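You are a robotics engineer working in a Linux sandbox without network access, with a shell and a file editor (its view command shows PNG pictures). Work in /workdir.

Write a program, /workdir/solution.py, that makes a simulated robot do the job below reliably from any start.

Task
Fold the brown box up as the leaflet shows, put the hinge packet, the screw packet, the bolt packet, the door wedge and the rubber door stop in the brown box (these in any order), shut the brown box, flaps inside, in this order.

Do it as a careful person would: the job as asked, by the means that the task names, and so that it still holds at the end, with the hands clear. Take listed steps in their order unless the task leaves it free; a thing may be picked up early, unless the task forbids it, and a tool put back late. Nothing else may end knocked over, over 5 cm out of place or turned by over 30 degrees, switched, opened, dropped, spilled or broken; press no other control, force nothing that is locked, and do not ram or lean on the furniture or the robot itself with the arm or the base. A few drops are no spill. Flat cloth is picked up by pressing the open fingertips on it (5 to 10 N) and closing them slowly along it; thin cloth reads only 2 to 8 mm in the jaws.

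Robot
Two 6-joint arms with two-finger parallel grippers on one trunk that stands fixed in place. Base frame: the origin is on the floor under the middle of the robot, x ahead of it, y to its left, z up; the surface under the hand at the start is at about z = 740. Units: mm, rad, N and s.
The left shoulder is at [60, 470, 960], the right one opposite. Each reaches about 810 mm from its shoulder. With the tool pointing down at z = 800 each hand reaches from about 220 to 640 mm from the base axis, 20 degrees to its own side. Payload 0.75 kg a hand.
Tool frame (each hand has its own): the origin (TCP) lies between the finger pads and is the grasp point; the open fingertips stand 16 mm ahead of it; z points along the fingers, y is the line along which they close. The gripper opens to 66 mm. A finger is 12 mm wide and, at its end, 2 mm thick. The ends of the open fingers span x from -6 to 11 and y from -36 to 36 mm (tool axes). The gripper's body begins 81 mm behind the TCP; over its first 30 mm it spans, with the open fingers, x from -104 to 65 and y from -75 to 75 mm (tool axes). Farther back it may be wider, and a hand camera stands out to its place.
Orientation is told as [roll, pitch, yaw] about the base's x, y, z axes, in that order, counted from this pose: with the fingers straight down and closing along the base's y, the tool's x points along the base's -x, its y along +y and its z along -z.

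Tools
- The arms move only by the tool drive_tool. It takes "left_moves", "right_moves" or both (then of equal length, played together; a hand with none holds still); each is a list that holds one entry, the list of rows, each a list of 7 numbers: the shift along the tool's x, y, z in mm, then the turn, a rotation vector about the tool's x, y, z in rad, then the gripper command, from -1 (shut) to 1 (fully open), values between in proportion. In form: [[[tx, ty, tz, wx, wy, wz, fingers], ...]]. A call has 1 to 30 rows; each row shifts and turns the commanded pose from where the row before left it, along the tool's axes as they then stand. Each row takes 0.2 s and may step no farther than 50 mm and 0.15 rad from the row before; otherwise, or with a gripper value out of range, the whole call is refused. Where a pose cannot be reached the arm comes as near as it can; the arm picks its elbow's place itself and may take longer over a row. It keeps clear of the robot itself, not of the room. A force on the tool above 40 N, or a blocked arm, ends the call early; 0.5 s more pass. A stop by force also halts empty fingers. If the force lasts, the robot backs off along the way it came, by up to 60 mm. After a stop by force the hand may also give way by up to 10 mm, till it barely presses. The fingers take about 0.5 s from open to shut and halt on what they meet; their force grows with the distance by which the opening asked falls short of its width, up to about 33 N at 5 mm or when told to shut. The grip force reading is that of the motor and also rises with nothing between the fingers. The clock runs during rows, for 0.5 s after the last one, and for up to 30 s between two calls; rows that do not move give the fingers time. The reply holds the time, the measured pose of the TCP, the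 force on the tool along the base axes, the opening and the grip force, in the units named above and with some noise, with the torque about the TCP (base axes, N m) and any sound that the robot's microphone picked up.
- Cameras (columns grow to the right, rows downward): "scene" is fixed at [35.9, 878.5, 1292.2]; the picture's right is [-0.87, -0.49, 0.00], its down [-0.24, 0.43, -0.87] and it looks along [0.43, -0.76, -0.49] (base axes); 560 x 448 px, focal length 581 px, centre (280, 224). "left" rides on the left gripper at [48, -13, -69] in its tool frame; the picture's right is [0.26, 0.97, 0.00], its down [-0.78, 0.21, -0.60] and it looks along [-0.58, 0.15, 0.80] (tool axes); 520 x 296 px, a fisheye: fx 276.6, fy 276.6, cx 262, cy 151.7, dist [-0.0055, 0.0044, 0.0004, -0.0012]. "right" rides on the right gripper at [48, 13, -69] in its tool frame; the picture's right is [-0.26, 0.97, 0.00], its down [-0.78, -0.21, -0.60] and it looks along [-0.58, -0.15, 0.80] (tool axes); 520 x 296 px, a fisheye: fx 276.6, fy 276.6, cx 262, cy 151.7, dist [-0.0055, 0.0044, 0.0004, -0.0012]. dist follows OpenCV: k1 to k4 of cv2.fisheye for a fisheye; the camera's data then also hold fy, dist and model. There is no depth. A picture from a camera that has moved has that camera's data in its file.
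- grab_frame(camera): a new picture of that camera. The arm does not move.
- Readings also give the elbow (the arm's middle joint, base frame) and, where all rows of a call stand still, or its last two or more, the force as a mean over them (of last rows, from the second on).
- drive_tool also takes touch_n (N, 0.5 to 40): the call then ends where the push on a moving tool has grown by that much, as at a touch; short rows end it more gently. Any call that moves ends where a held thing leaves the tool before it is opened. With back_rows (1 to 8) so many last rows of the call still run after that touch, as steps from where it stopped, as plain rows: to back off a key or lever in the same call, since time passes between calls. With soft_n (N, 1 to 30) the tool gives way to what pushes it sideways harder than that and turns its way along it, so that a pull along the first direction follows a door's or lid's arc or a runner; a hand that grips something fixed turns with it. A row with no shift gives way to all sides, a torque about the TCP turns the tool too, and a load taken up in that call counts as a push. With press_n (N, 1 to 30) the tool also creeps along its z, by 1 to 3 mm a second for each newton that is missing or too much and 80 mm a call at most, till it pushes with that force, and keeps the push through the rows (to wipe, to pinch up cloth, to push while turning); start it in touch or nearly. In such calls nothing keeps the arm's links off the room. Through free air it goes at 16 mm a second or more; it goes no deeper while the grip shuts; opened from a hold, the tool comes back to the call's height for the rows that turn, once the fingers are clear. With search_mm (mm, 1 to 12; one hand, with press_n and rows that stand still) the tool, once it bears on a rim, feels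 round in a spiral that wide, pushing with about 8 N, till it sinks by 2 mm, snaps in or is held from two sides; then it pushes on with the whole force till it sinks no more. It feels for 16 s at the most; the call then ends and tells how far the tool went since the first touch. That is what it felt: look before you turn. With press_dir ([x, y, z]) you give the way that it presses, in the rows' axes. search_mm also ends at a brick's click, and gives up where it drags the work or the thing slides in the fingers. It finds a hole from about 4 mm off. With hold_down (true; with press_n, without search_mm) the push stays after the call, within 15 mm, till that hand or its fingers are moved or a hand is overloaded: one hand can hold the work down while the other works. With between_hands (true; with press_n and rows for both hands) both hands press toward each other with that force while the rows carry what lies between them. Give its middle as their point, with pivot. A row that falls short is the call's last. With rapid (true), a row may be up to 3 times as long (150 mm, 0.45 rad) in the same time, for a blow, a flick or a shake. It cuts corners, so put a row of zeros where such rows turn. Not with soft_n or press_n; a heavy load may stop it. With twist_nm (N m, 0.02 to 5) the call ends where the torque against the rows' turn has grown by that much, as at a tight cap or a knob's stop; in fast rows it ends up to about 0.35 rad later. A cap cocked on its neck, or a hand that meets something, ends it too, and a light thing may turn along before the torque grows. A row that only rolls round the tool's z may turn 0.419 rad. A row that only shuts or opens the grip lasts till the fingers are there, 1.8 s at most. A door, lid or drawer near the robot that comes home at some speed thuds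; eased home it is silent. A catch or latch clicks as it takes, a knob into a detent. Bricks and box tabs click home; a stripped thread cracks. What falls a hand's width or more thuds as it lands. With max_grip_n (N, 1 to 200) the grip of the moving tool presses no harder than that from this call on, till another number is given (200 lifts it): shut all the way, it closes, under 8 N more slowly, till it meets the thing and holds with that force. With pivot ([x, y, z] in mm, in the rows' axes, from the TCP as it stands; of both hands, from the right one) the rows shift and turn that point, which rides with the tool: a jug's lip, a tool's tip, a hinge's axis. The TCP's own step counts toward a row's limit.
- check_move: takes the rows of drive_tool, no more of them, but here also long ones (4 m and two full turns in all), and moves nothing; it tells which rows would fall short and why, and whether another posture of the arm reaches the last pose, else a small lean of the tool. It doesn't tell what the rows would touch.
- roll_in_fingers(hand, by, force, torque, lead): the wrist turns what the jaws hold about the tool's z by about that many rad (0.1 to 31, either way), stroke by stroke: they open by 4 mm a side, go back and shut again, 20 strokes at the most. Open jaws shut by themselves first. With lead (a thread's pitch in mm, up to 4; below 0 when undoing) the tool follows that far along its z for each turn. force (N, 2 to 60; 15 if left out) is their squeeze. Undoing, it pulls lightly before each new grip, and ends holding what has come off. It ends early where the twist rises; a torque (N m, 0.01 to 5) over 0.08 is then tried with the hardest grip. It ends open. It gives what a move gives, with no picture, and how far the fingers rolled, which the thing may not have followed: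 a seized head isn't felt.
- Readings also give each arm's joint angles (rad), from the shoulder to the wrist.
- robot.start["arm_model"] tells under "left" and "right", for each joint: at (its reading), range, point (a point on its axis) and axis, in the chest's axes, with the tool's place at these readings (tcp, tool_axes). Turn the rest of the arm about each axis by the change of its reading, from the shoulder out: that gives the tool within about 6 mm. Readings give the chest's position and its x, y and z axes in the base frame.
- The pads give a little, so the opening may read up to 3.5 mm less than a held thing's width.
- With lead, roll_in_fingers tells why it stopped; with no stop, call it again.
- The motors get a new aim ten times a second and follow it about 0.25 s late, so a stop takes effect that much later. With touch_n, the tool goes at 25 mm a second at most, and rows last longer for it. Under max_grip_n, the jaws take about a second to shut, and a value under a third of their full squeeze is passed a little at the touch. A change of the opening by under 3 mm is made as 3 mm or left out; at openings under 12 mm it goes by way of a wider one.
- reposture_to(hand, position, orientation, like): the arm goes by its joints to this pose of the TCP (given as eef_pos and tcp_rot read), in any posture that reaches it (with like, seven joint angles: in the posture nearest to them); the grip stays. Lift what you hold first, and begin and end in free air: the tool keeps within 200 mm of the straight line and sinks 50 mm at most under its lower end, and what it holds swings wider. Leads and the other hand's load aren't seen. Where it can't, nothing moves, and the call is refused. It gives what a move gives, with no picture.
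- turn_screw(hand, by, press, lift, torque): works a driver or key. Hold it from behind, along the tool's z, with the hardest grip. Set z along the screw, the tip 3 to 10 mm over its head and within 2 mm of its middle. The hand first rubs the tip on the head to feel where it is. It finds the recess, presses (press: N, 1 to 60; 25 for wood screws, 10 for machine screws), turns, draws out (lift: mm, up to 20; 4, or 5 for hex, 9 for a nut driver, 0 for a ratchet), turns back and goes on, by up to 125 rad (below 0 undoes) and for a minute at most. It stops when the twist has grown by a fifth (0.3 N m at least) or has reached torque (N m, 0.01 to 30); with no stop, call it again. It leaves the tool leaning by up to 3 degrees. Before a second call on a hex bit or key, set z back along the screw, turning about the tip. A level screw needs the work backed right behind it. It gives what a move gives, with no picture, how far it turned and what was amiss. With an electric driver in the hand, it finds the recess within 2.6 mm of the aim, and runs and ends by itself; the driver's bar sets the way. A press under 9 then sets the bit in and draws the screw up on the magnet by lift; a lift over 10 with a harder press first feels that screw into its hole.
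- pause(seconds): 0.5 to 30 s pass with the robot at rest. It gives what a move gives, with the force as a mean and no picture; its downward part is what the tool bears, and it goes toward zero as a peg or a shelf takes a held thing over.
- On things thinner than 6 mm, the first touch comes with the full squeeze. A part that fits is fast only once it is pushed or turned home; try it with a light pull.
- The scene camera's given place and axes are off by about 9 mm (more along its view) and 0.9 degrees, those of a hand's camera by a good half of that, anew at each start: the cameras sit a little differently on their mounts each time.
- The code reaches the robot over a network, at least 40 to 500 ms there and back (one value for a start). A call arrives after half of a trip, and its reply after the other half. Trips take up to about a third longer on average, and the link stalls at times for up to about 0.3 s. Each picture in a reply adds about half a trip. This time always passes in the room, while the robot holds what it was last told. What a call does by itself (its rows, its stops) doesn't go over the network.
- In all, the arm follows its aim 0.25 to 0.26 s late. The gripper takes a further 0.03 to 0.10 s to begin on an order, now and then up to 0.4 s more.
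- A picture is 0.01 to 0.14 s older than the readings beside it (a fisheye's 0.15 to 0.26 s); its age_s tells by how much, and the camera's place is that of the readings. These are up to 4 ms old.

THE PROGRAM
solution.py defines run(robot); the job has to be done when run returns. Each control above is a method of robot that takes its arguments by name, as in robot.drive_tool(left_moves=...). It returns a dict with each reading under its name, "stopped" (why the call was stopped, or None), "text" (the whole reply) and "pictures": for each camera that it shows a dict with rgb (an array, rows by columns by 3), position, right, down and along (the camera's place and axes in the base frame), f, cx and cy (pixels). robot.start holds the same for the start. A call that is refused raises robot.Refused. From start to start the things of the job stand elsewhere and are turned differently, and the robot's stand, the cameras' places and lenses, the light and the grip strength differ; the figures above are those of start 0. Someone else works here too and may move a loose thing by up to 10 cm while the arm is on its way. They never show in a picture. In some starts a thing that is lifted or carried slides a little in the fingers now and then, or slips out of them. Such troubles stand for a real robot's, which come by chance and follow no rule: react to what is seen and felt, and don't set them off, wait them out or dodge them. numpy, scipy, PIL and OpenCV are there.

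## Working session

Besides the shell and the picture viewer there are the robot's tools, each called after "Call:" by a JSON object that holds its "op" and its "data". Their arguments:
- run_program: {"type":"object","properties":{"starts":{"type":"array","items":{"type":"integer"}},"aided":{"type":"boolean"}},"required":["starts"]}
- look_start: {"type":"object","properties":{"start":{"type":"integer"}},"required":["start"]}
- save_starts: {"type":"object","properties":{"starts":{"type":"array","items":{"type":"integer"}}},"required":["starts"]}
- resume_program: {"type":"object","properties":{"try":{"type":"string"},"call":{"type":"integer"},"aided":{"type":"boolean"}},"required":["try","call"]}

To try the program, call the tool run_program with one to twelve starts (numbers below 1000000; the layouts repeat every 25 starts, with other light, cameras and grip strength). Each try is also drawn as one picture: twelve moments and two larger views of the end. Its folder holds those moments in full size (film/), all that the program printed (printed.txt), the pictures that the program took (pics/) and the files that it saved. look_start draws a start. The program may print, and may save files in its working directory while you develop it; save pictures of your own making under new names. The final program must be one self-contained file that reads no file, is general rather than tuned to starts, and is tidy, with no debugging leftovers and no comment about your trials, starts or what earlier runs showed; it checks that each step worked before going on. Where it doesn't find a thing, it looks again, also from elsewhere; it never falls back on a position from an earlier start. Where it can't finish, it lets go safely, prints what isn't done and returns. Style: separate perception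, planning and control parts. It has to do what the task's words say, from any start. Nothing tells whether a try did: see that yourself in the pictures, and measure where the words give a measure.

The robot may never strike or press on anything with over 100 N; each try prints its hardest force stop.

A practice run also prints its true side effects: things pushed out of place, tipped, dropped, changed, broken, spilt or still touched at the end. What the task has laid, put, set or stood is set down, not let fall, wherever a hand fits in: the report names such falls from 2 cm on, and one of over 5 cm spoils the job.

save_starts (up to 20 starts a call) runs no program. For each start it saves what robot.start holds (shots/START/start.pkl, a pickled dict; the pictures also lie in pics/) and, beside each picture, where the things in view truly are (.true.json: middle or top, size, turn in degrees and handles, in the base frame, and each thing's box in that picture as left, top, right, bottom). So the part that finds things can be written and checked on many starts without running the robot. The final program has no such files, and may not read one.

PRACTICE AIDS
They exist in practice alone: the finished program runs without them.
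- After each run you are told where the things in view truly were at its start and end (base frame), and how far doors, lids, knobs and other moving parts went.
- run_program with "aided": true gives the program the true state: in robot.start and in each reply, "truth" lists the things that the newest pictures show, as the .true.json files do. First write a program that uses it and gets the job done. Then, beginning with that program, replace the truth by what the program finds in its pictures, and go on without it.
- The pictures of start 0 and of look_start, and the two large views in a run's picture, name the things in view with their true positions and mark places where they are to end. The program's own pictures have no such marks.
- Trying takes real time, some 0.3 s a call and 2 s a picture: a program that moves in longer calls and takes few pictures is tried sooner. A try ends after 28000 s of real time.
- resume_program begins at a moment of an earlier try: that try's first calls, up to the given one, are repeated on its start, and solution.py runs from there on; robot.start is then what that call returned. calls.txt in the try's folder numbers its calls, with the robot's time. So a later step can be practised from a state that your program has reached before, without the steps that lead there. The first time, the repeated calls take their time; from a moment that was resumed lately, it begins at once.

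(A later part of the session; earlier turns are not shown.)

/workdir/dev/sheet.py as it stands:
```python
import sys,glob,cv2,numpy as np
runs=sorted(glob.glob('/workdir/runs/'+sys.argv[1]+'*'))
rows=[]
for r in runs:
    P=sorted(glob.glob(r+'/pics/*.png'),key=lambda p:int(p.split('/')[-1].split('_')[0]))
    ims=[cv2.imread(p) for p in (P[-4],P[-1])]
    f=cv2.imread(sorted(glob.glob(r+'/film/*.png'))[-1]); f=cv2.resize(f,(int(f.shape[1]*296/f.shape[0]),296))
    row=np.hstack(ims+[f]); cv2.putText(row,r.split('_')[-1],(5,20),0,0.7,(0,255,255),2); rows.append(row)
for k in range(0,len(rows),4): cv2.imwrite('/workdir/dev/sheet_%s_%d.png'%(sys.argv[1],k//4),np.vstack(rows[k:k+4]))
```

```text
truly, at the end (base frame, mm): brown box middle [403.0, -4.0, 741.0], turned 177.0 degrees; brown box inside top [403.0, -6.0, 743.0], turned 177.0 degrees; oak peg middle [329.0, -720.0, 767.0], turned 180.0 degrees; brown box wall top middle [408.0, 74.0, 790.0], turned to 89.2 degrees (shut 90.0, open 0.0); oak peg middle [291.0, -720.0, 767.0], turned 180.0 degrees; brown box back wall middle [399.0, -87.0, 766.0], turned to 87.4 degrees (shut 90.0, open 0.0); oak peg middle [253.0, -720.0, 767.0], turned 180.0 degrees; brown box front wall middle [408.0, 78.0, 766.0], turned to 89.4 degrees (shut 90.0, open 0.0); brown box inner wall middle [407.0, 70.0, 766.0], turned to 90.0 degrees (shut 90.0, open 0.0); brown box lid flap middle [407.0, 66.0, 768.0], turned to 86.5 degrees (shut 90.0, open 0.0); end rail middle [290.0, -816.0, 846.0], turned 180.0 degrees; brown box lid middle [403.0, -11.0, 789.0], turned to 93.2 degrees (shut 90.0, open 0.0)
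truly, parts that move: brown box inner wall turns from 90 (shut) to 0 (open) degrees: -0 at the start, -1.4 to 111.5 on the way, 90 at the end; brown box right front ear turns from 90 (shut) to 0 (open) degrees: -0 at the start, -29.7 to 160.2 on the way, 89.6 at the end; brown box wall top turns from 90 (shut) to 0 (open) degrees: -0 at the start, -0 to 102.9 on the way, 89.2 at the end; brown box front wall turns from 90 (shut) to 0 (open) degrees: -0 at the start, -0.2 to 90.8 on the way, 89.4 at the end; brown box right side turns from 90 (shut) to 0 (open) degrees: 0 at the start, 0 to 149.9 on the way, 89.9 at the end; brown box left front ear turns from 90 (shut) to 0 (open) degrees: -0 at the start, -24.3 to 158.2 on the way, 89.6 at the end; brown box right back ear turns from 90 (shut) to 0 (open) degrees: 0 at the start, -29.9 to 158.4 on the way, 89.4 at the end; brown box right lid wing turns from 90 (shut) to 0 (open) degrees: 0 at the start, 0 to 172 on the way, 96.2 at the end

start 116: the program ran to its end; ended at 1538 s after 533 calls; force stops 1, the hardest at 43 N; side effects: none; picture: runs/081_start116/film.png
truly, at the start (base frame, mm): brown box middle [429.0, 27.0, 741.0], turned 180.0 degrees; hinge packet middle [352.0, 379.0, 749.0], turned 75.0 degrees; brown box inside top [429.0, 26.0, 743.0], turned 180.0 degrees; screw packet middle [729.0, 370.0, 750.0], turned -111.0 degrees; bolt packet middle [575.0, 288.0, 749.0], turned 180.0 degrees; door wedge middle [576.0, -402.0, 750.0], turned -148.0 degrees; rubber door stop middle [443.0, -401.0, 750.0], turned 143.0 degrees; brown box right back ear middle [298.0, -77.0, 741.0], turned to 0.0 degrees (shut 90.0, open 0.0); brown box right lid wing middle [307.0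, -181.0, 741.0], turned to 0.0 degrees (shut 90.0, open 0.0); brown box back wall middle [428.0, -79.0, 741.0], turned to -0.0 degrees (shut 90.0, open 0.0); brown box lid middle [427.0, -179.0, 741.0], turned to 0.0 degrees (shut 90.0, open 0.0); brown box right side middle [298.0, 28.0, 741.0], turned to 0.0 degrees (shut 90.0, open 0.0); brown box inner wall middle [430.0, 187.0, 741.0], turned to -0.0 degrees (shut 90.0, open 0.0); brown box right front ear middle [299.0, 136.0, 741.0], turned to -0.0 degrees (shut 90.0, open 0.0); brown box wall top middle [430.0, 160.0, 741.0], turned to -0.0 degrees (shut 90.0, open 0.0); brown box front wall middle [430.0, 133.0, 741.0], turned to -0.0 degrees (shut 90.0, open 0.0)
truly, at the end (base frame, mm): brown box middle [406.0, -1.0, 741.0], turned 178.0 degrees; brown box inside top [406.0, -3.0, 743.0], turned 178.0 degrees; brown box wall top middle [408.0, 77.0, 790.0], turned to 88.8 degrees (shut 90.0, open 0.0); brown box front wall middle [408.0, 81.0, 766.0], turned to 89.4 degrees (shut 90.0, open 0.0); brown box back wall middle [404.0, -84.0, 766.0], turned to 87.5 degrees (shut 90.0, open 0.0); brown box inner wall middle [408.0, 74.0, 766.0], turned to 90.3 degrees (shut 90.0, open 0.0); brown box lid flap middle [408.0, 69.0, 766.0], turned to 85.8 degrees (shut 90.0, open 0.0); brown box lid middle [406.0, -8.0, 788.0], turned to 93.9 degrees (shut 90.0, open 0.0)
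truly, parts that move: brown box right back ear turns from 90 (shut) to 0 (open) degrees: 0 at the start, -35.4 to 160.9 on the way, 89.5 at the end; brown box right lid wing turns from 90 (shut) to 0 (open) degrees: 0 at the start, 0 to 170.1 on the way, 95.6 at the end; brown box back wall turns from 90 (shut) to 0 (open) degrees: -0 at the start, -3.5 to 90.5 on the way, 87.5 at the end; brown box lid turns from 90 (shut) to 0 (open) degrees: 0 at the start, -0.7 to 93.9 on the way, 93.9 at the end; brown box right side turns from 90 (shut) to 0 (open) degrees: 0 at the start, 0 to 151.2 on the way, 91.4 at the end; brown box inner wall turns from 90 (shut) to 0 (open) degrees: -0 at the start, -1.4 to 109.4 on the way, 90.3 at the end; brown box right front ear turns from 90 (shut) to 0 (open) degrees: -0 at the start, -35.1 to 162.3 on the way, 89.6 at the end; brown box wall top turns from 90 (shut) to 0 (open) degrees: -0 at the start, -0 to 103 on the way, 88.8 at the end
folding the lid flap: stopped in row 2 (right hand): the force on the tool passed its limit at 43 N (the readings are from after the stop); the commanded pose is now the measured one

start 117: the program ran to its end; ended at 1421 s after 557 calls; force stops 0; side effects: none; picture: runs/081_start117/film.png
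truly, at the start (base frame, mm): brown box middle [358.0, 66.0, 741.0], turned -170.0 degrees; hinge packet middle [226.0, 352.0, 749.0], turned 25.0 degrees; brown box inside top [358.0, 64.0, 743.0], turned -170.0 degrees; screw packet middle [567.0, 426.0, 750.0], turned 42.0 degrees; bolt packet middle [467.0, 357.0, 749.0], turned -53.0 degrees; door wedge middle [282.0, -412.0, 750.0], turned 168.0 degrees; rubber door stop middle [642.0, -150.0, 750.0], turned 124.0 degrees; brown box lid middle [393.0, -138.0, 741.0], turned to 0.0 degrees (shut 90.0, open 0.0); brown box back wall middle [376.0, -39.0, 741.0], turned to -0.0 degrees (shut 90.0, open 0.0); brown box right lid wing middle [275.0, -161.0, 741.0], turned to 0.0 degrees (shut 90.0, open 0.0); brown box inner wall middle [330.0, 223.0, 741.0], turned to -0.0 degrees (shut 90.0, open 0.0); brown box right back ear middle [248.0, -61.0, 741.0], turned to 0.0 degrees (shut 90.0, open 0.0); brown box wall top middle [335.0, 197.0, 741.0], turned to -0.0 degrees (shut 90.0, open 0.0); brown box front wall middle [340.0, 170.0, 741.0], turned to -0.0 degrees (shut 90.0, open 0.0); brown box lid flap middle [410.0, -232.0, 741.0], turned to 0.0 degrees (shut 90.0, open 0.0); brown box left front ear middle [468.0, 194.0, 741.0], turned to -0.0 degrees (shut 90.0, open 0.0)
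truly, at the end (base frame, mm): brown box middle [404.0, -5.0, 741.0], turned 178.0 degrees; brown box inside top [404.0, -6.0, 743.0], turned 178.0 degrees; brown box wall top middle [407.0, 74.0, 790.0], turned to 89.9 degrees (shut 90.0, open 0.0); brown box back wall middle [401.0, -87.0, 766.0], turned to 87.5 degrees (shut 90.0, open 0.0); brown box front wall middle [407.0, 77.0, 766.0], turned to 89.4 degrees (shut 90.0, open 0.0); brown box inner wall middle [407.0, 70.0, 766.0], turned to 89.2 degrees (shut 90.0, open 0.0); brown box lid flap middle [407.0, 65.0, 767.0], turned to 86.0 degrees (shut 90.0, open 0.0); brown box lid middle [404.0, -12.0, 788.0], turned to 93.7 degrees (shut 90.0, open 0.0); brown box right lid wing middle [303.0, -5.0, 769.0], turned to 93.6 degrees (shut 90.0, open 0.0)
truly, parts that move: brown box lid turns from 90 (shut) to 0 (open) degrees: 0 at the start, -0.3 to 93.7 on the way, 93.7 at the end; brown box back wall turns from 90 (shut) to 0 (open) degrees: -0 at the start, -3.9 to 90.5 on the way, 87.5 at the end; brown box right lid wing turns from 90 (shut) to 0 (open) degrees: 0 at the start, 0 to 172 on the way, 93.6 at the end; brown box inner wall turns from 90 (shut) to 0 (open) degrees: -0 at the start, -1.3 to 109.5 on the way, 89.2 at the end; brown box right back ear turns from 90 (shut) to 0 (open) degrees: 0 at the start, -30.6 to 161.5 on the way, 89.4 at the end; brown box wall top turns from 90 (shut) to 0 (open) degrees: -0 at the start, -0.1 to 103.8 on the way, 89.9 at the end; brown box front wall turns from 90 (shut) to 0 (open) degrees: -0 at the start, -0.3 to 90.4 on the way, 89.4 at the end; brown box lid flap turns from 90 (shut) to 0 (open) degrees: 0 at the start, 0 to 132.8 on the way, 86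 at the end
packing the fittings: the screw packet is not in the fingers

start 118: the program ran to its end; ended at 1297 s after 524 calls; force stops 0; side effects: none; picture: runs/081_start118/film.png
truly, at the start (base frame, mm): brown box middle [461.0, 43.0, 741.0], turned 159.0 degrees; hinge packet middle [404.0, 324.0, 749.0], turned -69.0 degrees; brown box inside top [461.0, 41.0, 743.0], turned 159.0 degrees; screw packet middle [696.0, 212.0, 750.0], turned 88.0 degrees; bolt packet middle [558.0, 347.0, 749.0], turned -21.0 degrees; door wedge middle [339.0, -347.0, 750.0], turned 100.0 degrees; rubber door stop middle [532.0, -321.0, 750.0], turned -68.0 degrees; brown box right side middle [339.0, 89.0, 741.0], turned to 0.0 degrees (shut 90.0, open 0.0); brown box right front ear middle [377.0, 190.0, 741.0], turned to -0.0 degrees (shut 90.0, open 0.0); brown box right lid wing middle [274.0, -110.0, 741.0], turned to 0.0 degrees (shut 90.0, open 0.0); brown box right back ear middle [302.0, -9.0, 741.0], turned to 0.0 degrees (shut 90.0, open 0.0); brown box lid middle [388.0, -150.0, 741.0], turned to 0.0 degrees (shut 90.0, open 0.0); brown box front wall middle [499.0, 142.0, 741.0], turned to -0.0 degrees (shut 90.0, open 0.0); brown box lid flap middle [353.0, -240.0, 741.0], turned to 0.0 degrees (shut 90.0, open 0.0); brown box back wall middle [423.0, -56.0, 741.0], turned to -0.0 degrees (shut 90.0, open 0.0); brown box wall top middle [509.0, 167.0, 741.0], turned to -0.0 degrees (shut 90.0, open 0.0)
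truly, at the end (base frame, mm): brown box middle [405.0, -11.0, 741.0], turned 176.0 degrees; brown box inside top [405.0, -13.0, 743.0], turned 176.0 degrees; brown box back wall middle [400.0, -94.0, 766.0], turned to 87.5 degrees (shut 90.0, open 0.0); brown box wall top middle [410.0, 67.0, 790.0], turned to 88.5 degrees (shut 90.0, open 0.0); brown box front wall middle [411.0, 70.0, 766.0], turned to 89.4 degrees (shut 90.0, open 0.0); brown box inner wall middle [410.0, 63.0, 766.0], turned to 90.7 degrees (shut 90.0, open 0.0); brown box lid middle [405.0, -18.0, 787.0], turned to 94.1 degrees (shut 90.0, open 0.0); brown box right lid wing middle [305.0, -9.0, 769.0], turned to 94.6 degrees (shut 90.0, open 0.0)
truly, parts that move: brown box right side turns from 90 (shut) to 0 (open) degrees: 0 at the start, 0 to 150.1 on the way, 90.3 at the end; brown box right front ear turns from 90 (shut) to 0 (open) degrees: -0 at the start, -30.5 to 159.2 on the way, 89.6 at the end; brown box right lid wing turns from 90 (shut) to 0 (open) degrees: 0 at the start, 0 to 170.1 on the way, 94.6 at the end; brown box right back ear turns from 90 (shut) to 0 (open) degrees: 0 at the start, -30.7 to 160.5 on the way, 89.4 at the end; brown box lid turns from 90 (shut) to 0 (open) degrees: 0 at the start, -0.7 to 94.1 on the way, 94.1 at the end; brown box front wall turns from 90 (shut) to 0 (open) degrees: -0 at the start, -0.2 to 90.8 on the way, 89.4 at the end; brown box lid flap turns from 90 (shut) to 0 (open) degrees: 0 at the start, 0 to 131.9 on the way, 85.6 at the end; brown box back wall turns from 90 (shut) to 0 (open) degrees: -0 at the start, -0.9 to 90.5 on the way, 87.5 at the end

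start 119: the program ran to its end; ended at 1354 s after 502 calls; force stops 0; side effects: none; picture: runs/081_start119/film.png
truly, at the start (base frame, mm): brown box middle [385.0, 82.0, 741.0], turned -168.0 degrees; hinge packet middle [268.0, 301.0, 749.0], turned 93.0 degrees; brown box inside top [385.0, 80.0, 743.0], turned -168.0 degrees; screw packet middle [595.0, 294.0, 750.0], turned 59.0 degrees; bolt packet middle [374.0, 334.0, 749.0], turned -164.0 degrees; door wedge middle [475.0, -436.0, 750.0], turned -73.0 degrees; rubber door stop middle [300.0, -362.0, 750.0], turned -127.0 degrees; brown box right back ear middle [280.0, -49.0, 741.0], turned to 0.0 degrees (shut 90.0, open 0.0); brown box back wall middle [408.0, -21.0, 741.0], turned to -0.0 degrees (shut 90.0, open 0.0); brown box right lid wing middle [312.0, -149.0, 741.0], turned to 0.0 degrees (shut 90.0, open 0.0); brown box lid middle [429.0, -120.0, 741.0], turned to 0.0 degrees (shut 90.0, open 0.0); brown box right side middle [257.0, 54.0, 741.0], turned to 0.0 degrees (shut 90.0, open 0.0); brown box lid flap middle [450.0, -213.0, 741.0], turned to 0.0 degrees (shut 90.0, open 0.0); brown box inner wall middle [351.0, 238.0, 741.0], turned to -0.0 degrees (shut 90.0, open 0.0); brown box wall top middle [356.0, 212.0, 741.0], turned to -0.0 degrees (shut 90.0, open 0.0); brown box left back ear middle [535.0, 7.0, 741.0], turned to 0.0 degrees (shut 90.0, open 0.0)
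truly, at the end (base frame, mm): brown box middle [403.0, -9.0, 741.0], turned 177.0 degrees; brown box inside top [403.0, -11.0, 743.0], turned 177.0 degrees; brown box back wall middle [398.0, -92.0, 766.0], turned to 87.4 degrees (shut 90.0, open 0.0); brown box wall top middle [407.0, 69.0, 790.0], turned to 89.9 degrees (shut 90.0, open 0.0); brown box front wall middle [407.0, 72.0, 766.0], turned to 89.4 degrees (shut 90.0, open 0.0); brown box inner wall middle [407.0, 65.0, 766.0], turned to 89.2 degrees (shut 90.0, open 0.0); brown box lid flap middle [407.0, 61.0, 768.0], turned to 86.5 degrees (shut 90.0, open 0.0); brown box lid middle [403.0, -17.0, 789.0], turned to 93.2 degrees (shut 90.0, open 0.0); brown box right lid wing middle [303.0, -8.0, 770.0], turned to 96.3 degrees (shut 90.0, open 0.0)
truly, parts that move: brown box right back ear turns from 90 (shut) to 0 (open) degrees: 0 at the start, -34.4 to 160.5 on the way, 89.4 at the end; brown box back wall turns from 90 (shut) to 0 (open) degrees: -0 at the start, -0.7 to 90.5 on the way, 87.4 at the end; brown box right lid wing turns from 90 (shut) to 0 (open) degrees: 0 at the start, 0 to 172 on the way, 96.3 at the end; brown box lid turns from 90 (shut) to 0 (open) degrees: 0 at the start, -0.6 to 94.4 on the way, 93.2 at the end; brown box right side turns from 90 (shut) to 0 (open) degrees: 0 at the start, 0 to 151 on the way, 89.8 at the end; brown box lid flap turns from 90 (shut) to 0 (open) degrees: 0 at the start, 0 to 134.3 on the way, 86.5 at the end; brown box inner wall turns from 90 (shut) to 0 (open) degrees: -0 at the start, -0 to 110.3 on the way, 89.2 at the end; brown box wall top turns from 90 (shut) to 0 (open) degrees: -0 at the start, -0.1 to 100.2 on the way, 89.9 at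 the end

start 120: the program ran to its end; ended at 1257 s after 508 calls; force stops 0; side effects: none; picture: runs/081_start120/film.png
truly, at the start (base frame, mm): brown box middle [422.0, 148.0, 741.0], turned 157.0 degrees; hinge packet middle [306.0, 359.0, 749.0], turned -92.0 degrees; brown box inside top [421.0, 146.0, 743.0], turned 157.0 degrees; screw packet middle [600.0, 358.0, 750.0], turned 165.0 degrees; bolt packet middle [378.0, 463.0, 749.0], turned 123.0 degrees; door wedge middle [436.0, -330.0, 750.0], turned 81.0 degrees; rubber door stop middle [366.0, -306.0, 750.0], turned 160.0 degrees; brown box lid middle [341.0, -42.0, 741.0], turned to 0.0 degrees (shut 90.0, open 0.0); brown box lid flap middle [304.0, -131.0, 741.0], turned to 0.0 degrees (shut 90.0, open 0.0); brown box right front ear middle [343.0, 297.0, 741.0], turned to -0.0 degrees (shut 90.0, open 0.0); brown box left lid wing middle [451.0, -92.0, 741.0], turned to 0.0 degrees (shut 90.0, open 0.0); brown box inner wall middle [484.0, 295.0, 741.0], turned to -0.0 degrees (shut 90.0, open 0.0); brown box wall top middle [474.0, 270.0, 741.0], turned to -0.0 degrees (shut 90.0, open 0.0); brown box back wall middle [381.0, 50.0, 741.0], turned to -0.0 degrees (shut 90.0, open 0.0); brown box front wall middle [463.0, 245.0, 741.0], turned to -0.0 degrees (shut 90.0, open 0.0); brown box right lid wing middle [229.0, 2.0, 741.0], turned to 0.0 degrees (shut 90.0, open 0.0)
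truly, at the end (base frame, mm): brown box middle [409.0, 16.0, 741.0], turned -180.0 degrees; brown box inside top [409.0, 14.0, 743.0], turned -180.0 degrees; brown box wall top middle [409.0, 95.0, 790.0], turned to 89.0 degrees (shut 90.0, open 0.0); brown box front wall middle [409.0, 98.0, 766.0], turned to 89.4 degrees (shut 90.0, open 0.0); brown box inner wall middle [409.0, 91.0, 766.0], turned to 90.2 degrees (shut 90.0, open 0.0); brown box lid flap middle [409.0, 86.0, 767.0], turned to 86.0 degrees (shut 90.0, open 0.0); brown box right back ear middle [330.0, -62.0, 766.0], turned to 89.4 degrees (shut 90.0, open 0.0); brown box back wall middle [409.0, -67.0, 766.0], turned to 87.5 degrees (shut 90.0, open 0.0); brown box right side middle [303.0, 16.0, 766.0], turned to 89.9 degrees (shut 90.0, open 0.0); brown box lid middle [409.0, 9.0, 788.0], turned to 93.7 degrees (shut 90.0, open 0.0); brown box right lid wing middle [309.0, 12.0, 769.0], turned to 95.0 degrees (shut 90.0, open 0.0)
truly, parts that move: brown box lid turns from 90 (shut) to 0 (open) degrees: 0 at the start, -0.5 to 94.5 on the way, 93.7 at the end; brown box lid flap turns from 90 (shut) to 0 (open) degrees: 0 at the start, 0 to 136.9 on the way, 86 at the end; brown box right front ear turns from 90 (shut) to 0 (open) degrees: -0 at the start, -30.6 to 158.6 on the way, 89.6 at the end; brown box left lid wing turns from 90 (shut) to 0 (open) degrees: 0 at the start, 0 to 172 on the way, 97.8 at the end; brown box inner wall turns from 90 (shut) to 0 (open) degrees: -0 at the start, -1.5 to 110.3 on the way, 90.2 at the end; brown box wall top turns from 90 (shut) to 0 (open) degrees: -0 at the start, -0 to 103 on the way, 89 at the end; brown box back wall turns from 90 (shut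) to 0 (open) degrees: -0 at the start, -1 to 90.5 on the way, 87.5 at the end; brown box front wall turns from 90 (shut) to 0 (open) degrees: -0 at the start, -0.2 to 91 on the way, 89.4 at the end

start 121: the program ran to its end; ended at 1483 s after 603 calls; force stops 12, the hardest at 46 N; side effects: none; picture: runs/081_start121/film.png
truly, at the start (base frame, mm): brown box middle [386.0, 104.0, 741.0], turned 166.0 degrees; hinge packet middle [233.0, 410.0, 749.0], turned 26.0 degrees; brown box inside top [385.0, 103.0, 743.0], turned 166.0 degrees; screw packet middle [353.0, 493.0, 750.0], turned 166.0 degrees; bolt packet middle [489.0, 394.0, 749.0], turned 20.0 degrees; door wedge middle [379.0, -322.0, 750.0], turned 88.0 degrees; rubber door stop middle [483.0, -353.0, 750.0], turned -86.0 degrees; brown box back wall middle [360.0, 2.0, 741.0], turned to -0.0 degrees (shut 90.0, open 0.0); brown box lid middle [336.0, -96.0, 741.0], turned to 0.0 degrees (shut 90.0, open 0.0); brown box right back ear middle [234.0, 34.0, 741.0], turned to 0.0 degrees (shut 90.0, open 0.0); brown box right lid wing middle [218.0, -69.0, 741.0], turned to 0.0 degrees (shut 90.0, open 0.0); brown box left back ear middle [487.0, -29.0, 741.0], turned to 0.0 degrees (shut 90.0, open 0.0); brown box left lid wing middle [452.0, -128.0, 741.0], turned to 0.0 degrees (shut 90.0, open 0.0); brown box inner wall middle [424.0, 260.0, 741.0], turned to -0.0 degrees (shut 90.0, open 0.0); brown box lid flap middle [312.0, -189.0, 741.0], turned to 0.0 degrees (shut 90.0, open 0.0); brown box right side middle [259.0, 136.0, 741.0], turned to 0.0 degrees (shut 90.0, open 0.0)
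truly, at the end (base frame, mm): brown box middle [416.0, 1.0, 741.0], turned 178.0 degrees; hinge packet middle [233.0, 410.0, 749.0], turned 26.0 degrees; brown box inside top [416.0, 0.0, 743.0], turned 178.0 degrees; screw packet middle [353.0, 493.0, 750.0], turned 166.0 degrees; bolt packet middle [489.0, 394.0, 749.0], turned 20.0 degrees; door wedge middle [372.0, -427.0, 750.0], turned -1.0 degrees; rubber door stop middle [480.0, -430.0, 750.0], turned -177.0 degrees; brown box lid flap middle [405.0, -301.0, 742.0], turned to 0.3 degrees (shut 90.0, open 0.0); brown box right lid wing middle [309.0, -204.0, 760.0], turned to 98.4 degrees (shut 90.0, open 0.0); brown box lid middle [408.0, -205.0, 741.0], turned to 0.0 degrees (shut 90.0, open 0.0); brown box left lid wing middle [507.0, -212.0, 760.0], turned to 98.1 degrees (shut 90.0, open 0.0); brown box wall top middle [419.0, 80.0, 790.0], turned to 89.8 degrees (shut 90.0, open 0.0); brown box right front ear middle [342.0, 83.0, 765.0], turned to 89.6 degrees (shut 90.0, open 0.0); brown box back wall middle [412.0, -104.0, 741.0], turned to -0.0 degrees (shut 90.0, open 0.0); brown box right back ear middle [333.0, -77.0, 765.0], turned to 84.1 degrees (shut 90.0, open 0.0); brown box front wall middle [419.0, 83.0, 766.0], turned to 89.4 degrees (shut 90.0, open 0.0)
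truly, parts that move: brown box back wall turns from 90 (shut) to 0 (open) degrees: -0 at the start, -1.7 to 0.4 on the way, -0 at the end; brown box lid turns from 90 (shut) to 0 (open) degrees: 0 at the start, -0.2 to 1.4 on the way, 0 at the end; brown box right back ear turns from 90 (shut) to 0 (open) degrees: 0 at the start, -32.6 to 160.4 on the way, 84.1 at the end; brown box right lid wing turns from 90 (shut) to 0 (open) degrees: 0 at the start, 0 to 172 on the way, 98.4 at the end; brown box left back ear turns from 90 (shut) to 0 (open) degrees: 0 at the start, -24.8 to 161.4 on the way, 74.6 at the end; brown box left lid wing turns from 90 (shut) to 0 (open) degrees: 0 at the start, 0 to 172 on the way, 98.1 at the end; brown box inner wall turns from 90 (shut) to 0 (open) degrees: -0 at the start, -1.4 to 109.7 on the way, 89.3 at the end; brown box lid flap turns from 90 (shut) to 0 (open) degrees: 0 at the start, 0 to 0.5 on the way, 0.3 at the end
e tool passed its limit at 40 N (the readings are from after the stop); the commanded pose is now the measured one
folding the left lid wing: the right hand cannot reach
folding the left lid wing: the right hand cannot reach
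folding the left lid wing: the right hand cannot reach
folding the left lid wing: the right hand cannot reach
folding the left lid wing: the right hand cannot reach
folding the left lid wing: stopped in row 11 (right hand): the force on the tool passed its limit at 40 N (the readings are from after the stop); the commanded pose is now the measured one
folding the left lid wing: stopped in row 11 (right hand): the force on the tool passed its limit at 40 N (the readings are from after the stop); the commanded pose is now the measured one
folding the lid flap: stopped in row 4 (right hand): the force on the tool passed its limit at 46 N (the readings are from after the stop); the commanded pose is now the measured one
folding the lid flap: the box is not to be seen
folding the lid flap: stopped in row 2 (right hand): the force on the tool passed its limit at 41 N (the readings are from after the stop); the commanded pose is now the measured one
folding the lid flap: the box is not to be seen
folding the lid flap: stopped in row 1 (right hand): the force on the tool passed its limit at 40 N (the readings are from after the stop); the commanded pose is now the measured one
folding the lid flap: stopped in row 2 (right hand): the force on the tool passed its limit at 40 N (the readings are from after the stop); the commanded pose is now the measured one
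folding the lid flap: stopped in row 9 (right hand): the force on the tool passed its limit at 40 N (the readings are from after the stop); the commanded pose is now the measured one
folding the lid flap: stopped in row 2 (right hand): the force on the tool passed its limit at 41 N (the readings are from after the stop); the commanded pose is now the measured one
folding the lid flap: stopped in row 1 (right hand): the force on the tool passed its limit at 40 N (the readings are from after the stop); the commanded pose is now the measured one
folding the lid flap: stopped in row 2 (right hand): the force on the tool passed its limit at 40 N (the readings are from after the stop); the commanded pose is now the measured one
Stopped: folding the lid flap did not succeed. Not done: fold the wings and the flap of the lid; raise the back wall and the lid; put the fittings in the box; shut the box

start 122: the program ran to its end; ended at 1378 s after 507 calls; force stops 0; side effects: none; picture: runs/081_start122/film.png
truly, at the start (base frame, mm): brown box middle [449.0, 83.0, 741.0], turned 162.0 degrees; hinge packet middle [642.0, 442.0, 749.0], turned 6.0 degrees; brown box inside top [448.0, 81.0, 743.0], turned 162.0 degrees; screw packet middle [577.0, 525.0, 750.0], turned 87.0 degrees; bolt packet middle [471.0, 381.0, 749.0], turned -102.0 degrees; door wedge middle [569.0, -390.0, 750.0], turned -172.0 degrees; rubber door stop middle [409.0, -312.0, 750.0], turned -90.0 degrees; brown box lid middle [385.0, -114.0, 741.0], turned to 0.0 degrees (shut 90.0, open 0.0); brown box right front ear middle [358.0, 225.0, 741.0], turned to -0.0 degrees (shut 90.0, open 0.0); brown box right lid wing middle [270.0, -80.0, 741.0], turned to 0.0 degrees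 (shut 90.0, open 0.0); brown box back wall middle [416.0, -18.0, 741.0], turned to -0.0 degrees (shut 90.0, open 0.0); brown box right back ear middle [292.0, 23.0, 741.0], turned to 0.0 degrees (shut 90.0, open 0.0); brown box right side middle [324.0, 123.0, 741.0], turned to 0.0 degrees (shut 90.0, open 0.0); brown box lid flap middle [356.0, -205.0, 741.0], turned to 0.0 degrees (shut 90.0, open 0.0); brown box front wall middle [481.0, 183.0, 741.0], turned to -0.0 degrees (shut 90.0, open 0.0); brown box wall top middle [490.0, 209.0, 741.0], turned to -0.0 degrees (shut 90.0, open 0.0)
truly, at the end (base frame, mm): brown box middle [386.0, 14.0, 741.0], turned -180.0 degrees; brown box inside top [386.0, 13.0, 743.0], turned -180.0 degrees; brown box wall top middle [385.0, 93.0, 790.0], turned to 88.8 degrees (shut 90.0, open 0.0); brown box front wall middle [385.0, 96.0, 766.0], turned to 89.4 degrees (shut 90.0, open 0.0); brown box inner wall middle [385.0, 89.0, 766.0], turned to 90.4 degrees (shut 90.0, open 0.0); brown box lid flap middle [385.0, 85.0, 766.0], turned to 85.8 degrees (shut 90.0, open 0.0); brown box back wall middle [387.0, -68.0, 766.0], turned to 87.5 degrees (shut 90.0, open 0.0); brown box lid middle [386.0, 7.0, 788.0], turned to 93.9 degrees (shut 90.0, open 0.0); brown box right side middle [279.0, 14.0, 766.0], turned to 90.1 degrees (shut 90.0, open 0.0)
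truly, parts that move: brown box lid turns from 90 (shut) to 0 (open) degrees: 0 at the start, -0.5 to 94.1 on the way, 93.9 at the end; brown box right front ear turns from 90 (shut) to 0 (open) degrees: -0 at the start, -33.2 to 160.4 on the way, 89.6 at the end; brown box right lid wing turns from 90 (shut) to 0 (open) degrees: 0 at the start, 0 to 172 on the way, 96.4 at the end; brown box back wall turns from 90 (shut) to 0 (open) degrees: -0 at the start, -0.7 to 90.5 on the way, 87.5 at the end; brown box right back ear turns from 90 (shut) to 0 (open) degrees: 0 at the start, -33.5 to 159.9 on the way, 89.4 at the end; brown box right side turns from 90 (shut) to 0 (open) degrees: 0 at the start, 0 to 150.8 on the way, 90.1 at the end; brown box lid flap turns from 90 (shut) to 0 (open) degrees: 0 at the start, 0 to 129.5 on the way, 85.8 at the end; brown box front wall turns from 90 (shut) to 0 (open) degrees: -0 at the start, -0.2 to 90.6 on the way, 89.4 at the end

start 123: the program ran to its end; ended at 1598 s after 579 calls; force stops 2, the hardest at 40 N; side effects: none; picture: runs/081_start123/film.png
truly, at the start (base frame, mm): brown box middle [359.0, 92.0, 741.0], turned 156.0 degrees; hinge packet middle [475.0, 305.0, 749.0], turned -6.0 degrees; brown box inside top [358.0, 90.0, 743.0], turned 156.0 degrees; screw packet middle [377.0, 395.0, 750.0], turned -122.0 degrees; bolt packet middle [619.0, 378.0, 749.0], turned 110.0 degrees; door wedge middle [555.0, -348.0, 750.0], turned -163.0 degrees; rubber door stop middle [336.0, -420.0, 750.0], turned -110.0 degrees; brown box inner wall middle [423.0, 238.0, 741.0], turned to -0.0 degrees (shut 90.0, open 0.0); brown box wall top middle [412.0, 213.0, 741.0], turned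 to -0.0 degrees (shut 90.0, open 0.0); brown box front wall middle [401.0, 188.0, 741.0], turned to -0.0 degrees (shut 90.0, open 0.0); brown box right front ear middle [283.0, 243.0, 741.0], turned to -0.0 degrees (shut 90.0, open 0.0); brown box lid middle [275.0, -97.0, 741.0], turned to -0.0 degrees (shut 90.0, open 0.0); brown box left front ear middle [521.0, 137.0, 741.0], turned to -0.0 degrees (shut 90.0, open 0.0); brown box back wall middle [316.0, -5.0, 741.0], turned to -0.0 degrees (shut 90.0, open 0.0); brown box lid flap middle [236.0, -185.0, 741.0], turned to 0.0 degrees (shut 90.0, open 0.0); brown box right lid wing middle [164.0, -51.0, 741.0], turned to 0.0 degrees (shut 90.0, open 0.0)
truly, at the end (base frame, mm): brown box middle [383.0, 15.0, 741.0], turned 180.0 degrees; brown box inside top [383.0, 13.0, 743.0], turned 180.0 degrees; brown box wall top middle [384.0, 94.0, 790.0], turned to 89.7 degrees (shut 90.0, open 0.0); brown box front wall middle [384.0, 97.0, 766.0], turned to 89.4 degrees (shut 90.0, open 0.0); brown box lid flap middle [384.0, 85.0, 771.0], turned to 87.3 degrees (shut 90.0, open 0.0); brown box back wall middle [383.0, -68.0, 766.0], turned to 87.4 degrees (shut 90.0, open 0.0); brown box lid middle [383.0, 8.0, 790.0], turned to 92.3 degrees (shut 90.0, open 0.0); brown box right lid wing middle [284.0, 11.0, 772.0], turned to 98.5 degrees (shut 90.0, open 0.0); brown box right side middle [277.0, 15.0, 766.0], turned to 90.2 degrees (shut 90.0, open 0.0)
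truly, parts that move: brown box inner wall turns from 90 (shut) to 0 (open) degrees: -0 at the start, -1.4 to 106.4 on the way, 89.4 at the end; brown box wall top turns from 90 (shut) to 0 (open) degrees: -0 at the start, -0 to 104.3 on the way, 89.7 at the end; brown box front wall turns from 90 (shut) to 0 (open) degrees: -0 at the start, -0.2 to 90.6 on the way, 89.4 at the end; brown box right front ear turns from 90 (shut) to 0 (open) degrees: -0 at the start, -33.7 to 160.2 on the way, 89.6 at the end; brown box lid turns from 90 (shut) to 0 (open) degrees: -0 at the start, -0.6 to 92.7 on the way, 92.3 at the end; brown box left front ear turns from 90 (shut) to 0 (open) degrees: -0 at the start, -26.6 to 158.7 on the way, 89.6 at the end; brown box back wall turns from 90 (shut) to 0 (open) degrees: -0 at the start, -2.1 to 90.5 on the way, 87.4 at the end; brown box lid flap turns from 90 (shut) to 0 (open) degrees: 0 at the start, 0 to 125.4 on the way, 87.3 at the end
moving the door wedge aside: the door wedge is not in the fingers
folding the right lid wing: stopped in row 4 (right hand): the force on the tool passed its limit at 40 N (the readings are from after the stop); the commanded pose is now the measured one
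folding the right lid wing: stopped in row 4 (right hand): the force on the tool passed its limit at 40 N (the readings are from after the stop); the commanded pose is now the measured one
packing the fittings: stopped in row 6 (right hand): the held thing left the tool; the commanded pose is now the measured one
```

```bash
cd /workdir; for d in $(ls -d runs/* | tail -12); do echo $d $(wc -l < $d/calls.txt); cut -c1-160 $d/printed.txt | head -12; done; python3 dev/sheet.py 081
```

```text
runs/081_start112 551
rolling the front wall till its tabs click home: the inner wall has jammed between the fingers
runs/081_start113 495
runs/081_start114 537
raising a side: stopped in row 1 (left hand): the force on the tool passed its limit at 40 N (the readings are from after the stop); the commanded pose is now t
runs/081_start115 532
runs/081_start116 533
folding the lid flap: stopped in row 2 (right hand): the force on the tool passed its limit at 43 N (the readings are from after the stop); the commanded pose i
runs/081_start117 557
packing the fittings: the screw packet is not in the fingers
runs/081_start118 524
runs/081_start119 502
runs/081_start120 508
runs/081_start121 603
raising a side: stopped in row 3 (left hand): the force on the tool passed its limit at 40 N (the readings are from after the stop); the commanded pose is now t
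folding the right lid wing: stopped in row 11 (right hand): the force on the tool passed its limit at 40 N (the readings are from after the stop); the commanded
folding the left lid wing: the right hand cannot reach
folding the left lid wing: the right hand cannot reach
folding the left lid wing: the right hand cannot reach
folding the left lid wing: the right hand cannot reach
folding the left lid wing: the right hand cannot reach
folding the left lid wing: stopped in row 11 (right hand): the force on the tool passed its limit at 40 N (the readings are from after the stop); the commanded 
folding the left lid wing: stopped in row 11 (right hand): the force on the tool passed its limit at 40 N (the readings are from after the stop); the commanded 
folding the lid flap: stopped in row 4 (right hand): the force on the tool passed its limit at 46 N (the readings are from after the stop); the commanded pose i
folding the lid flap: the box is not to be seen
folding the lid flap: stopped in row 2 (right hand): the force on the tool passed its limit at 41 N (the readings are from after the stop); the commanded pose i
runs/081_start122 507
runs/081_start123 579
moving the door wedge aside: the door wedge is not in the fingers
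folding the right lid wing: stopped in row 4 (right hand): the force on the tool passed its limit at 40 N (the readings are from after the stop); the commanded 
folding the right lid wing: stopped in row 4 (right hand): the force on the tool passed its limit at 40 N (the readings are from after the stop); the commanded 
packing the fittings: stopped in row 6 (right hand): the held thing left the tool; the commanded pose is now the measured one
```

```bash
cd /workdir; cut -c1-110 runs/081_start121/printed.txt; tail -130 runs/081_start121/calls.txt | awk '{printf "%s:%s:%s ", $1,$2,substr($4,1,1)}'; echo; python3 - <<'P'
import cv2,glob,numpy as np
P=sorted(glob.glob('runs/081_start121/pics/*.png'),key=lambda p:int(p.split('/')[-1].split('_')[0]))[-24:]
I=[]
for p in P:
    im=cv2.imread(p); cv2.putText(im,p.split('/')[-1],(5,24),0,0.9,(0,255,255),2); I.append(cv2.resize(im,None,fx=0.7,fy=0.7))
cv2.imwrite('dev/f121.png',np.vstack([np.hstack(I[k:k+4]) for k in range(0,24,4)]))
P
```

```text
raising a side: stopped in row 3 (left hand): the force on the tool passed its limit at 40 N (the readings are
folding the right lid wing: stopped in row 11 (right hand): the force on the tool passed its limit at 40 N (th
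folding the left lid wing: the right hand cannot reach
folding the left lid wing: the right hand cannot reach
folding the left lid wing: the right hand cannot reach
folding the left lid wing: the right hand cannot reach
folding the left lid wing: the right hand cannot reach
folding the left lid wing: stopped in row 11 (right hand): the force on the tool passed its limit at 40 N (the
folding the left lid wing: stopped in row 11 (right hand): the force on the tool passed its limit at 40 N (the
folding the lid flap: stopped in row 4 (right hand): the force on the tool passed its limit at 46 N (the readi
folding the lid flap: the box is not to be seen
folding the lid flap: stopped in row 2 (right hand): the force on the tool passed its limit at 41 N (the readi
folding the lid flap: the box is not to be seen
folding the lid flap: stopped in row 1 (right hand): the force on the tool passed its limit at 40 N (the readi
folding the lid flap: stopped in row 2 (right hand): the force on the tool passed its limit at 40 N (the readi
folding the lid flap: stopped in row 9 (right hand): the force on the tool passed its limit at 40 N (the readi
folding the lid flap: stopped in row 2 (right hand): the force on the tool passed its limit at 41 N (the readi
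folding the lid flap: stopped in row 1 (right hand): the force on the tool passed its limit at 40 N (the readi
folding the lid flap: stopped in row 2 (right hand): the force on the tool passed its limit at 40 N (the readi
Stopped: folding the lid flap did not succeed. Not done: fold the wings and the flap of the lid; raise the bac
474:1216.8:d 475:1219.7:d 476:1221.0:d 477:1227.8:d 478:1229.5:d 479:1234.4:d 480:1235.8:d 481:1236.0:g 482:1241.6:d 483:1242.5:d 484:1243.8:d 485:1246.8:d 486:1248.5:d 487:1250.4:d 488:1250.5:g 489:1254.5:d 490:1255.3:d 491:1256.2:d 492:1258.7:d 493:1260.0:d 494:1261.2:d 495:1262.5:d 496:1263.6:d 497:1267.2:d 498:1268.8:d 499:1269.1:g 500:1274.2:d 501:1274.3:g 502:1280.3:d 503:1280.5:g 504:1283.4:d 505:1285.3:d 506:1285.4:g 507:1289.2:d 508:1291.6:d 509:1292.7:d 510:1296.0:d 511:1297.6:d 512:1299.5:d 513:1299.6:g 514:1303.2:d 515:1305.6:d 516:1306.9:d 517:1308.2:d 518:1309.4:d 519:1310.5:d 520:1314.0:d 521:1315.7:d 522:1315.8:g 523:1320.9:d 524:1321.0:g 525:1326.9:d 526:1327.1:g 527:1329.8:d 528:1331.7:d 529:1331.8:g 530:1335.5:d 531:1338.0:d 532:1338.7:d 533:1341.8:d 534:1343.5:d 535:1345.3:d 536:1345.5:g 537:1349.4:d 538:1351.9:d 539:1353.1:d 540:1356.4:d 541:1358.1:d 542:1360.0:d 543:1360.2:g 544:1364.1:d 545:1366.7:d 546:1369.8:d 547:1371.5:d 548:1373.4:d 549:1373.5:g 550:1377.5:d 551:1378.3:d 552:1380.8:d 553:1382.0:d 554:1385.3:d 555:1387.0:d 556:1388.9:d 557:1389.0:g 558:1393.0:d 559:1393.8:d 560:1396.3:d 561:1397.5:d 562:1398.3:d 563:1401.4:d 564:1403.2:d 565:1405.1:d 566:1405.2:g 567:1409.1:d 568:1410.0:d 569:1412.5:d 570:1413.7:d 571:1415.0:d 572:1416.2:d 573:1417.8:d 574:1421.3:d 575:1423.0:d 576:1423.2:g 577:1428.3:d 578:1428.5:g 579:1434.7:d 580:1434.8:g 581:1439.4:d 582:1442.3:d 583:1443.7:d 584:1446.8:d 585:1448.4:d 586:1450.3:d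 587:1450.4:g 588:1454.0:d 589:1454.8:d 590:1455.7:d 591:1458.2:d 592:1459.5:d 593:1460.8:d 594:1462.2:d 595:1463.3:d 596:1466.8:d 597:1468.5:d 598:1468.7:g 599:1473.8:d 600:1474.0:g 601:1479.9:d 602:1480.1:g 603:1483.0:d 
```

View /workdir/dev/f121.png

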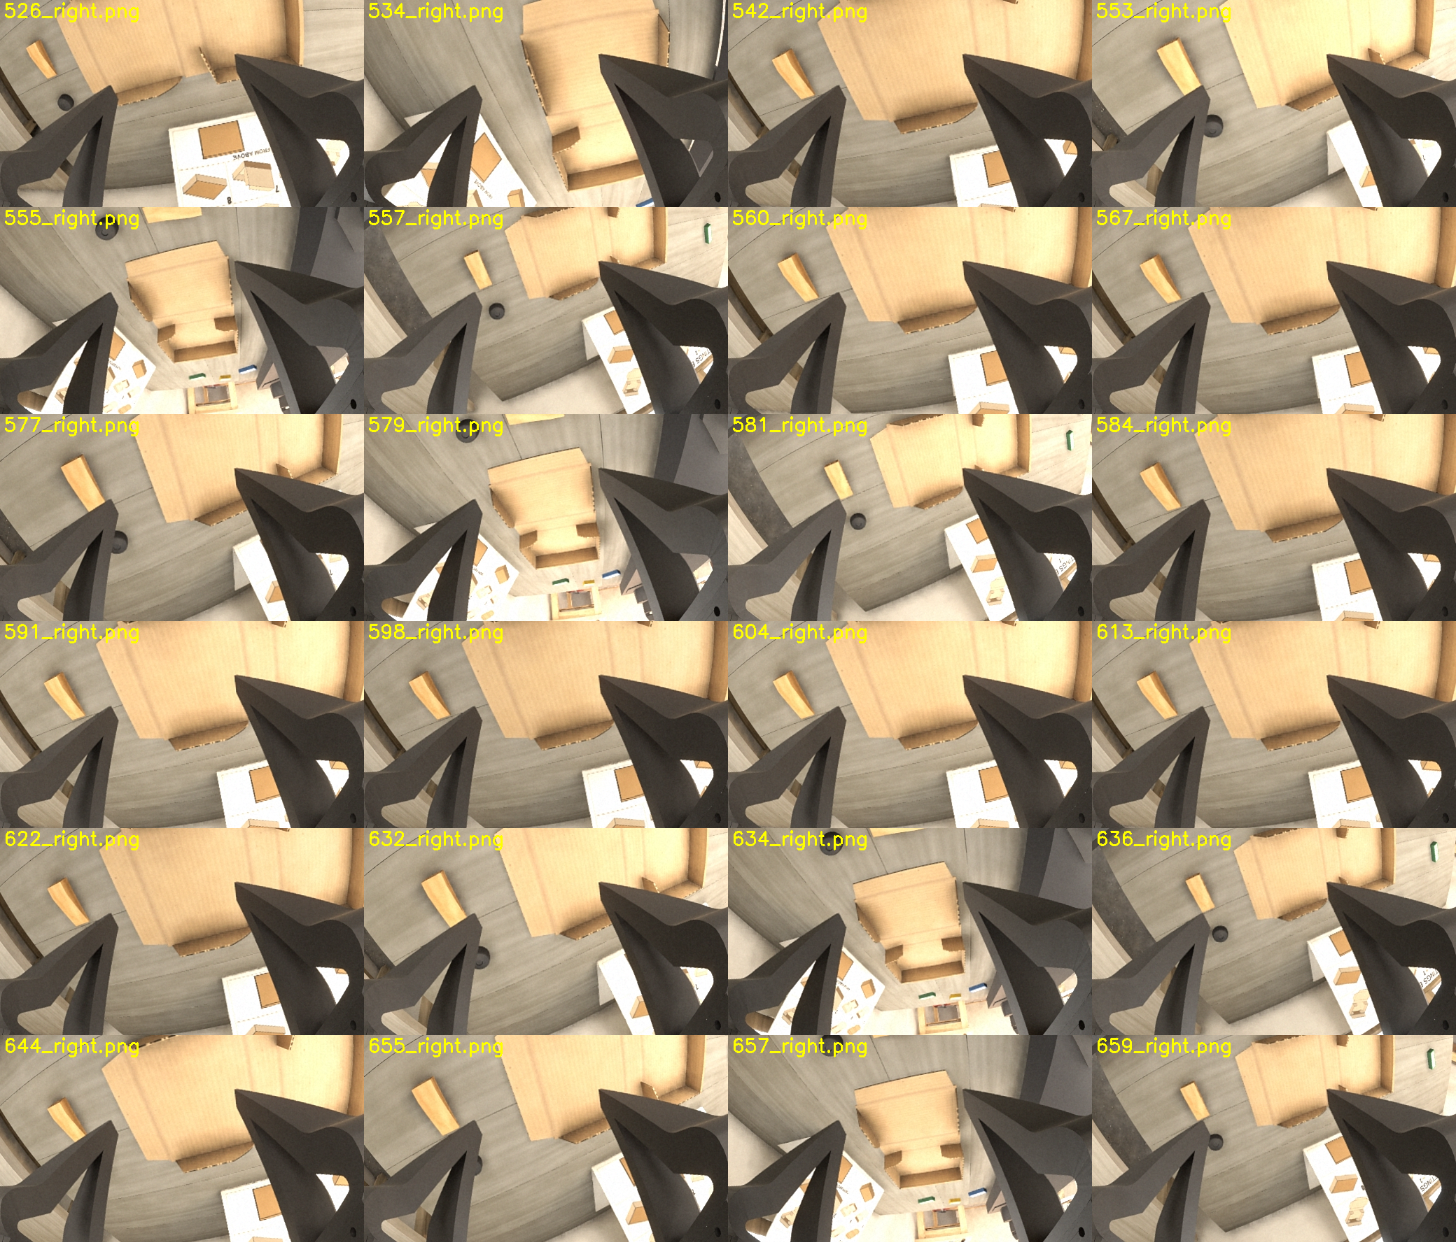

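Call:
{"op": "save_starts", "data": {"starts": [121,123,120]}}

```text
shots/121: start.pkl, pics/000_scene.true.json, pics/000_right.true.json, pics/000_left.true.json
shots/123: start.pkl, pics/000_scene.true.json, pics/000_right.true.json, pics/000_left.true.json
shots/120: start.pkl, pics/000_scene.true.json, pics/000_right.true.json, pics/000_left.true.json
```

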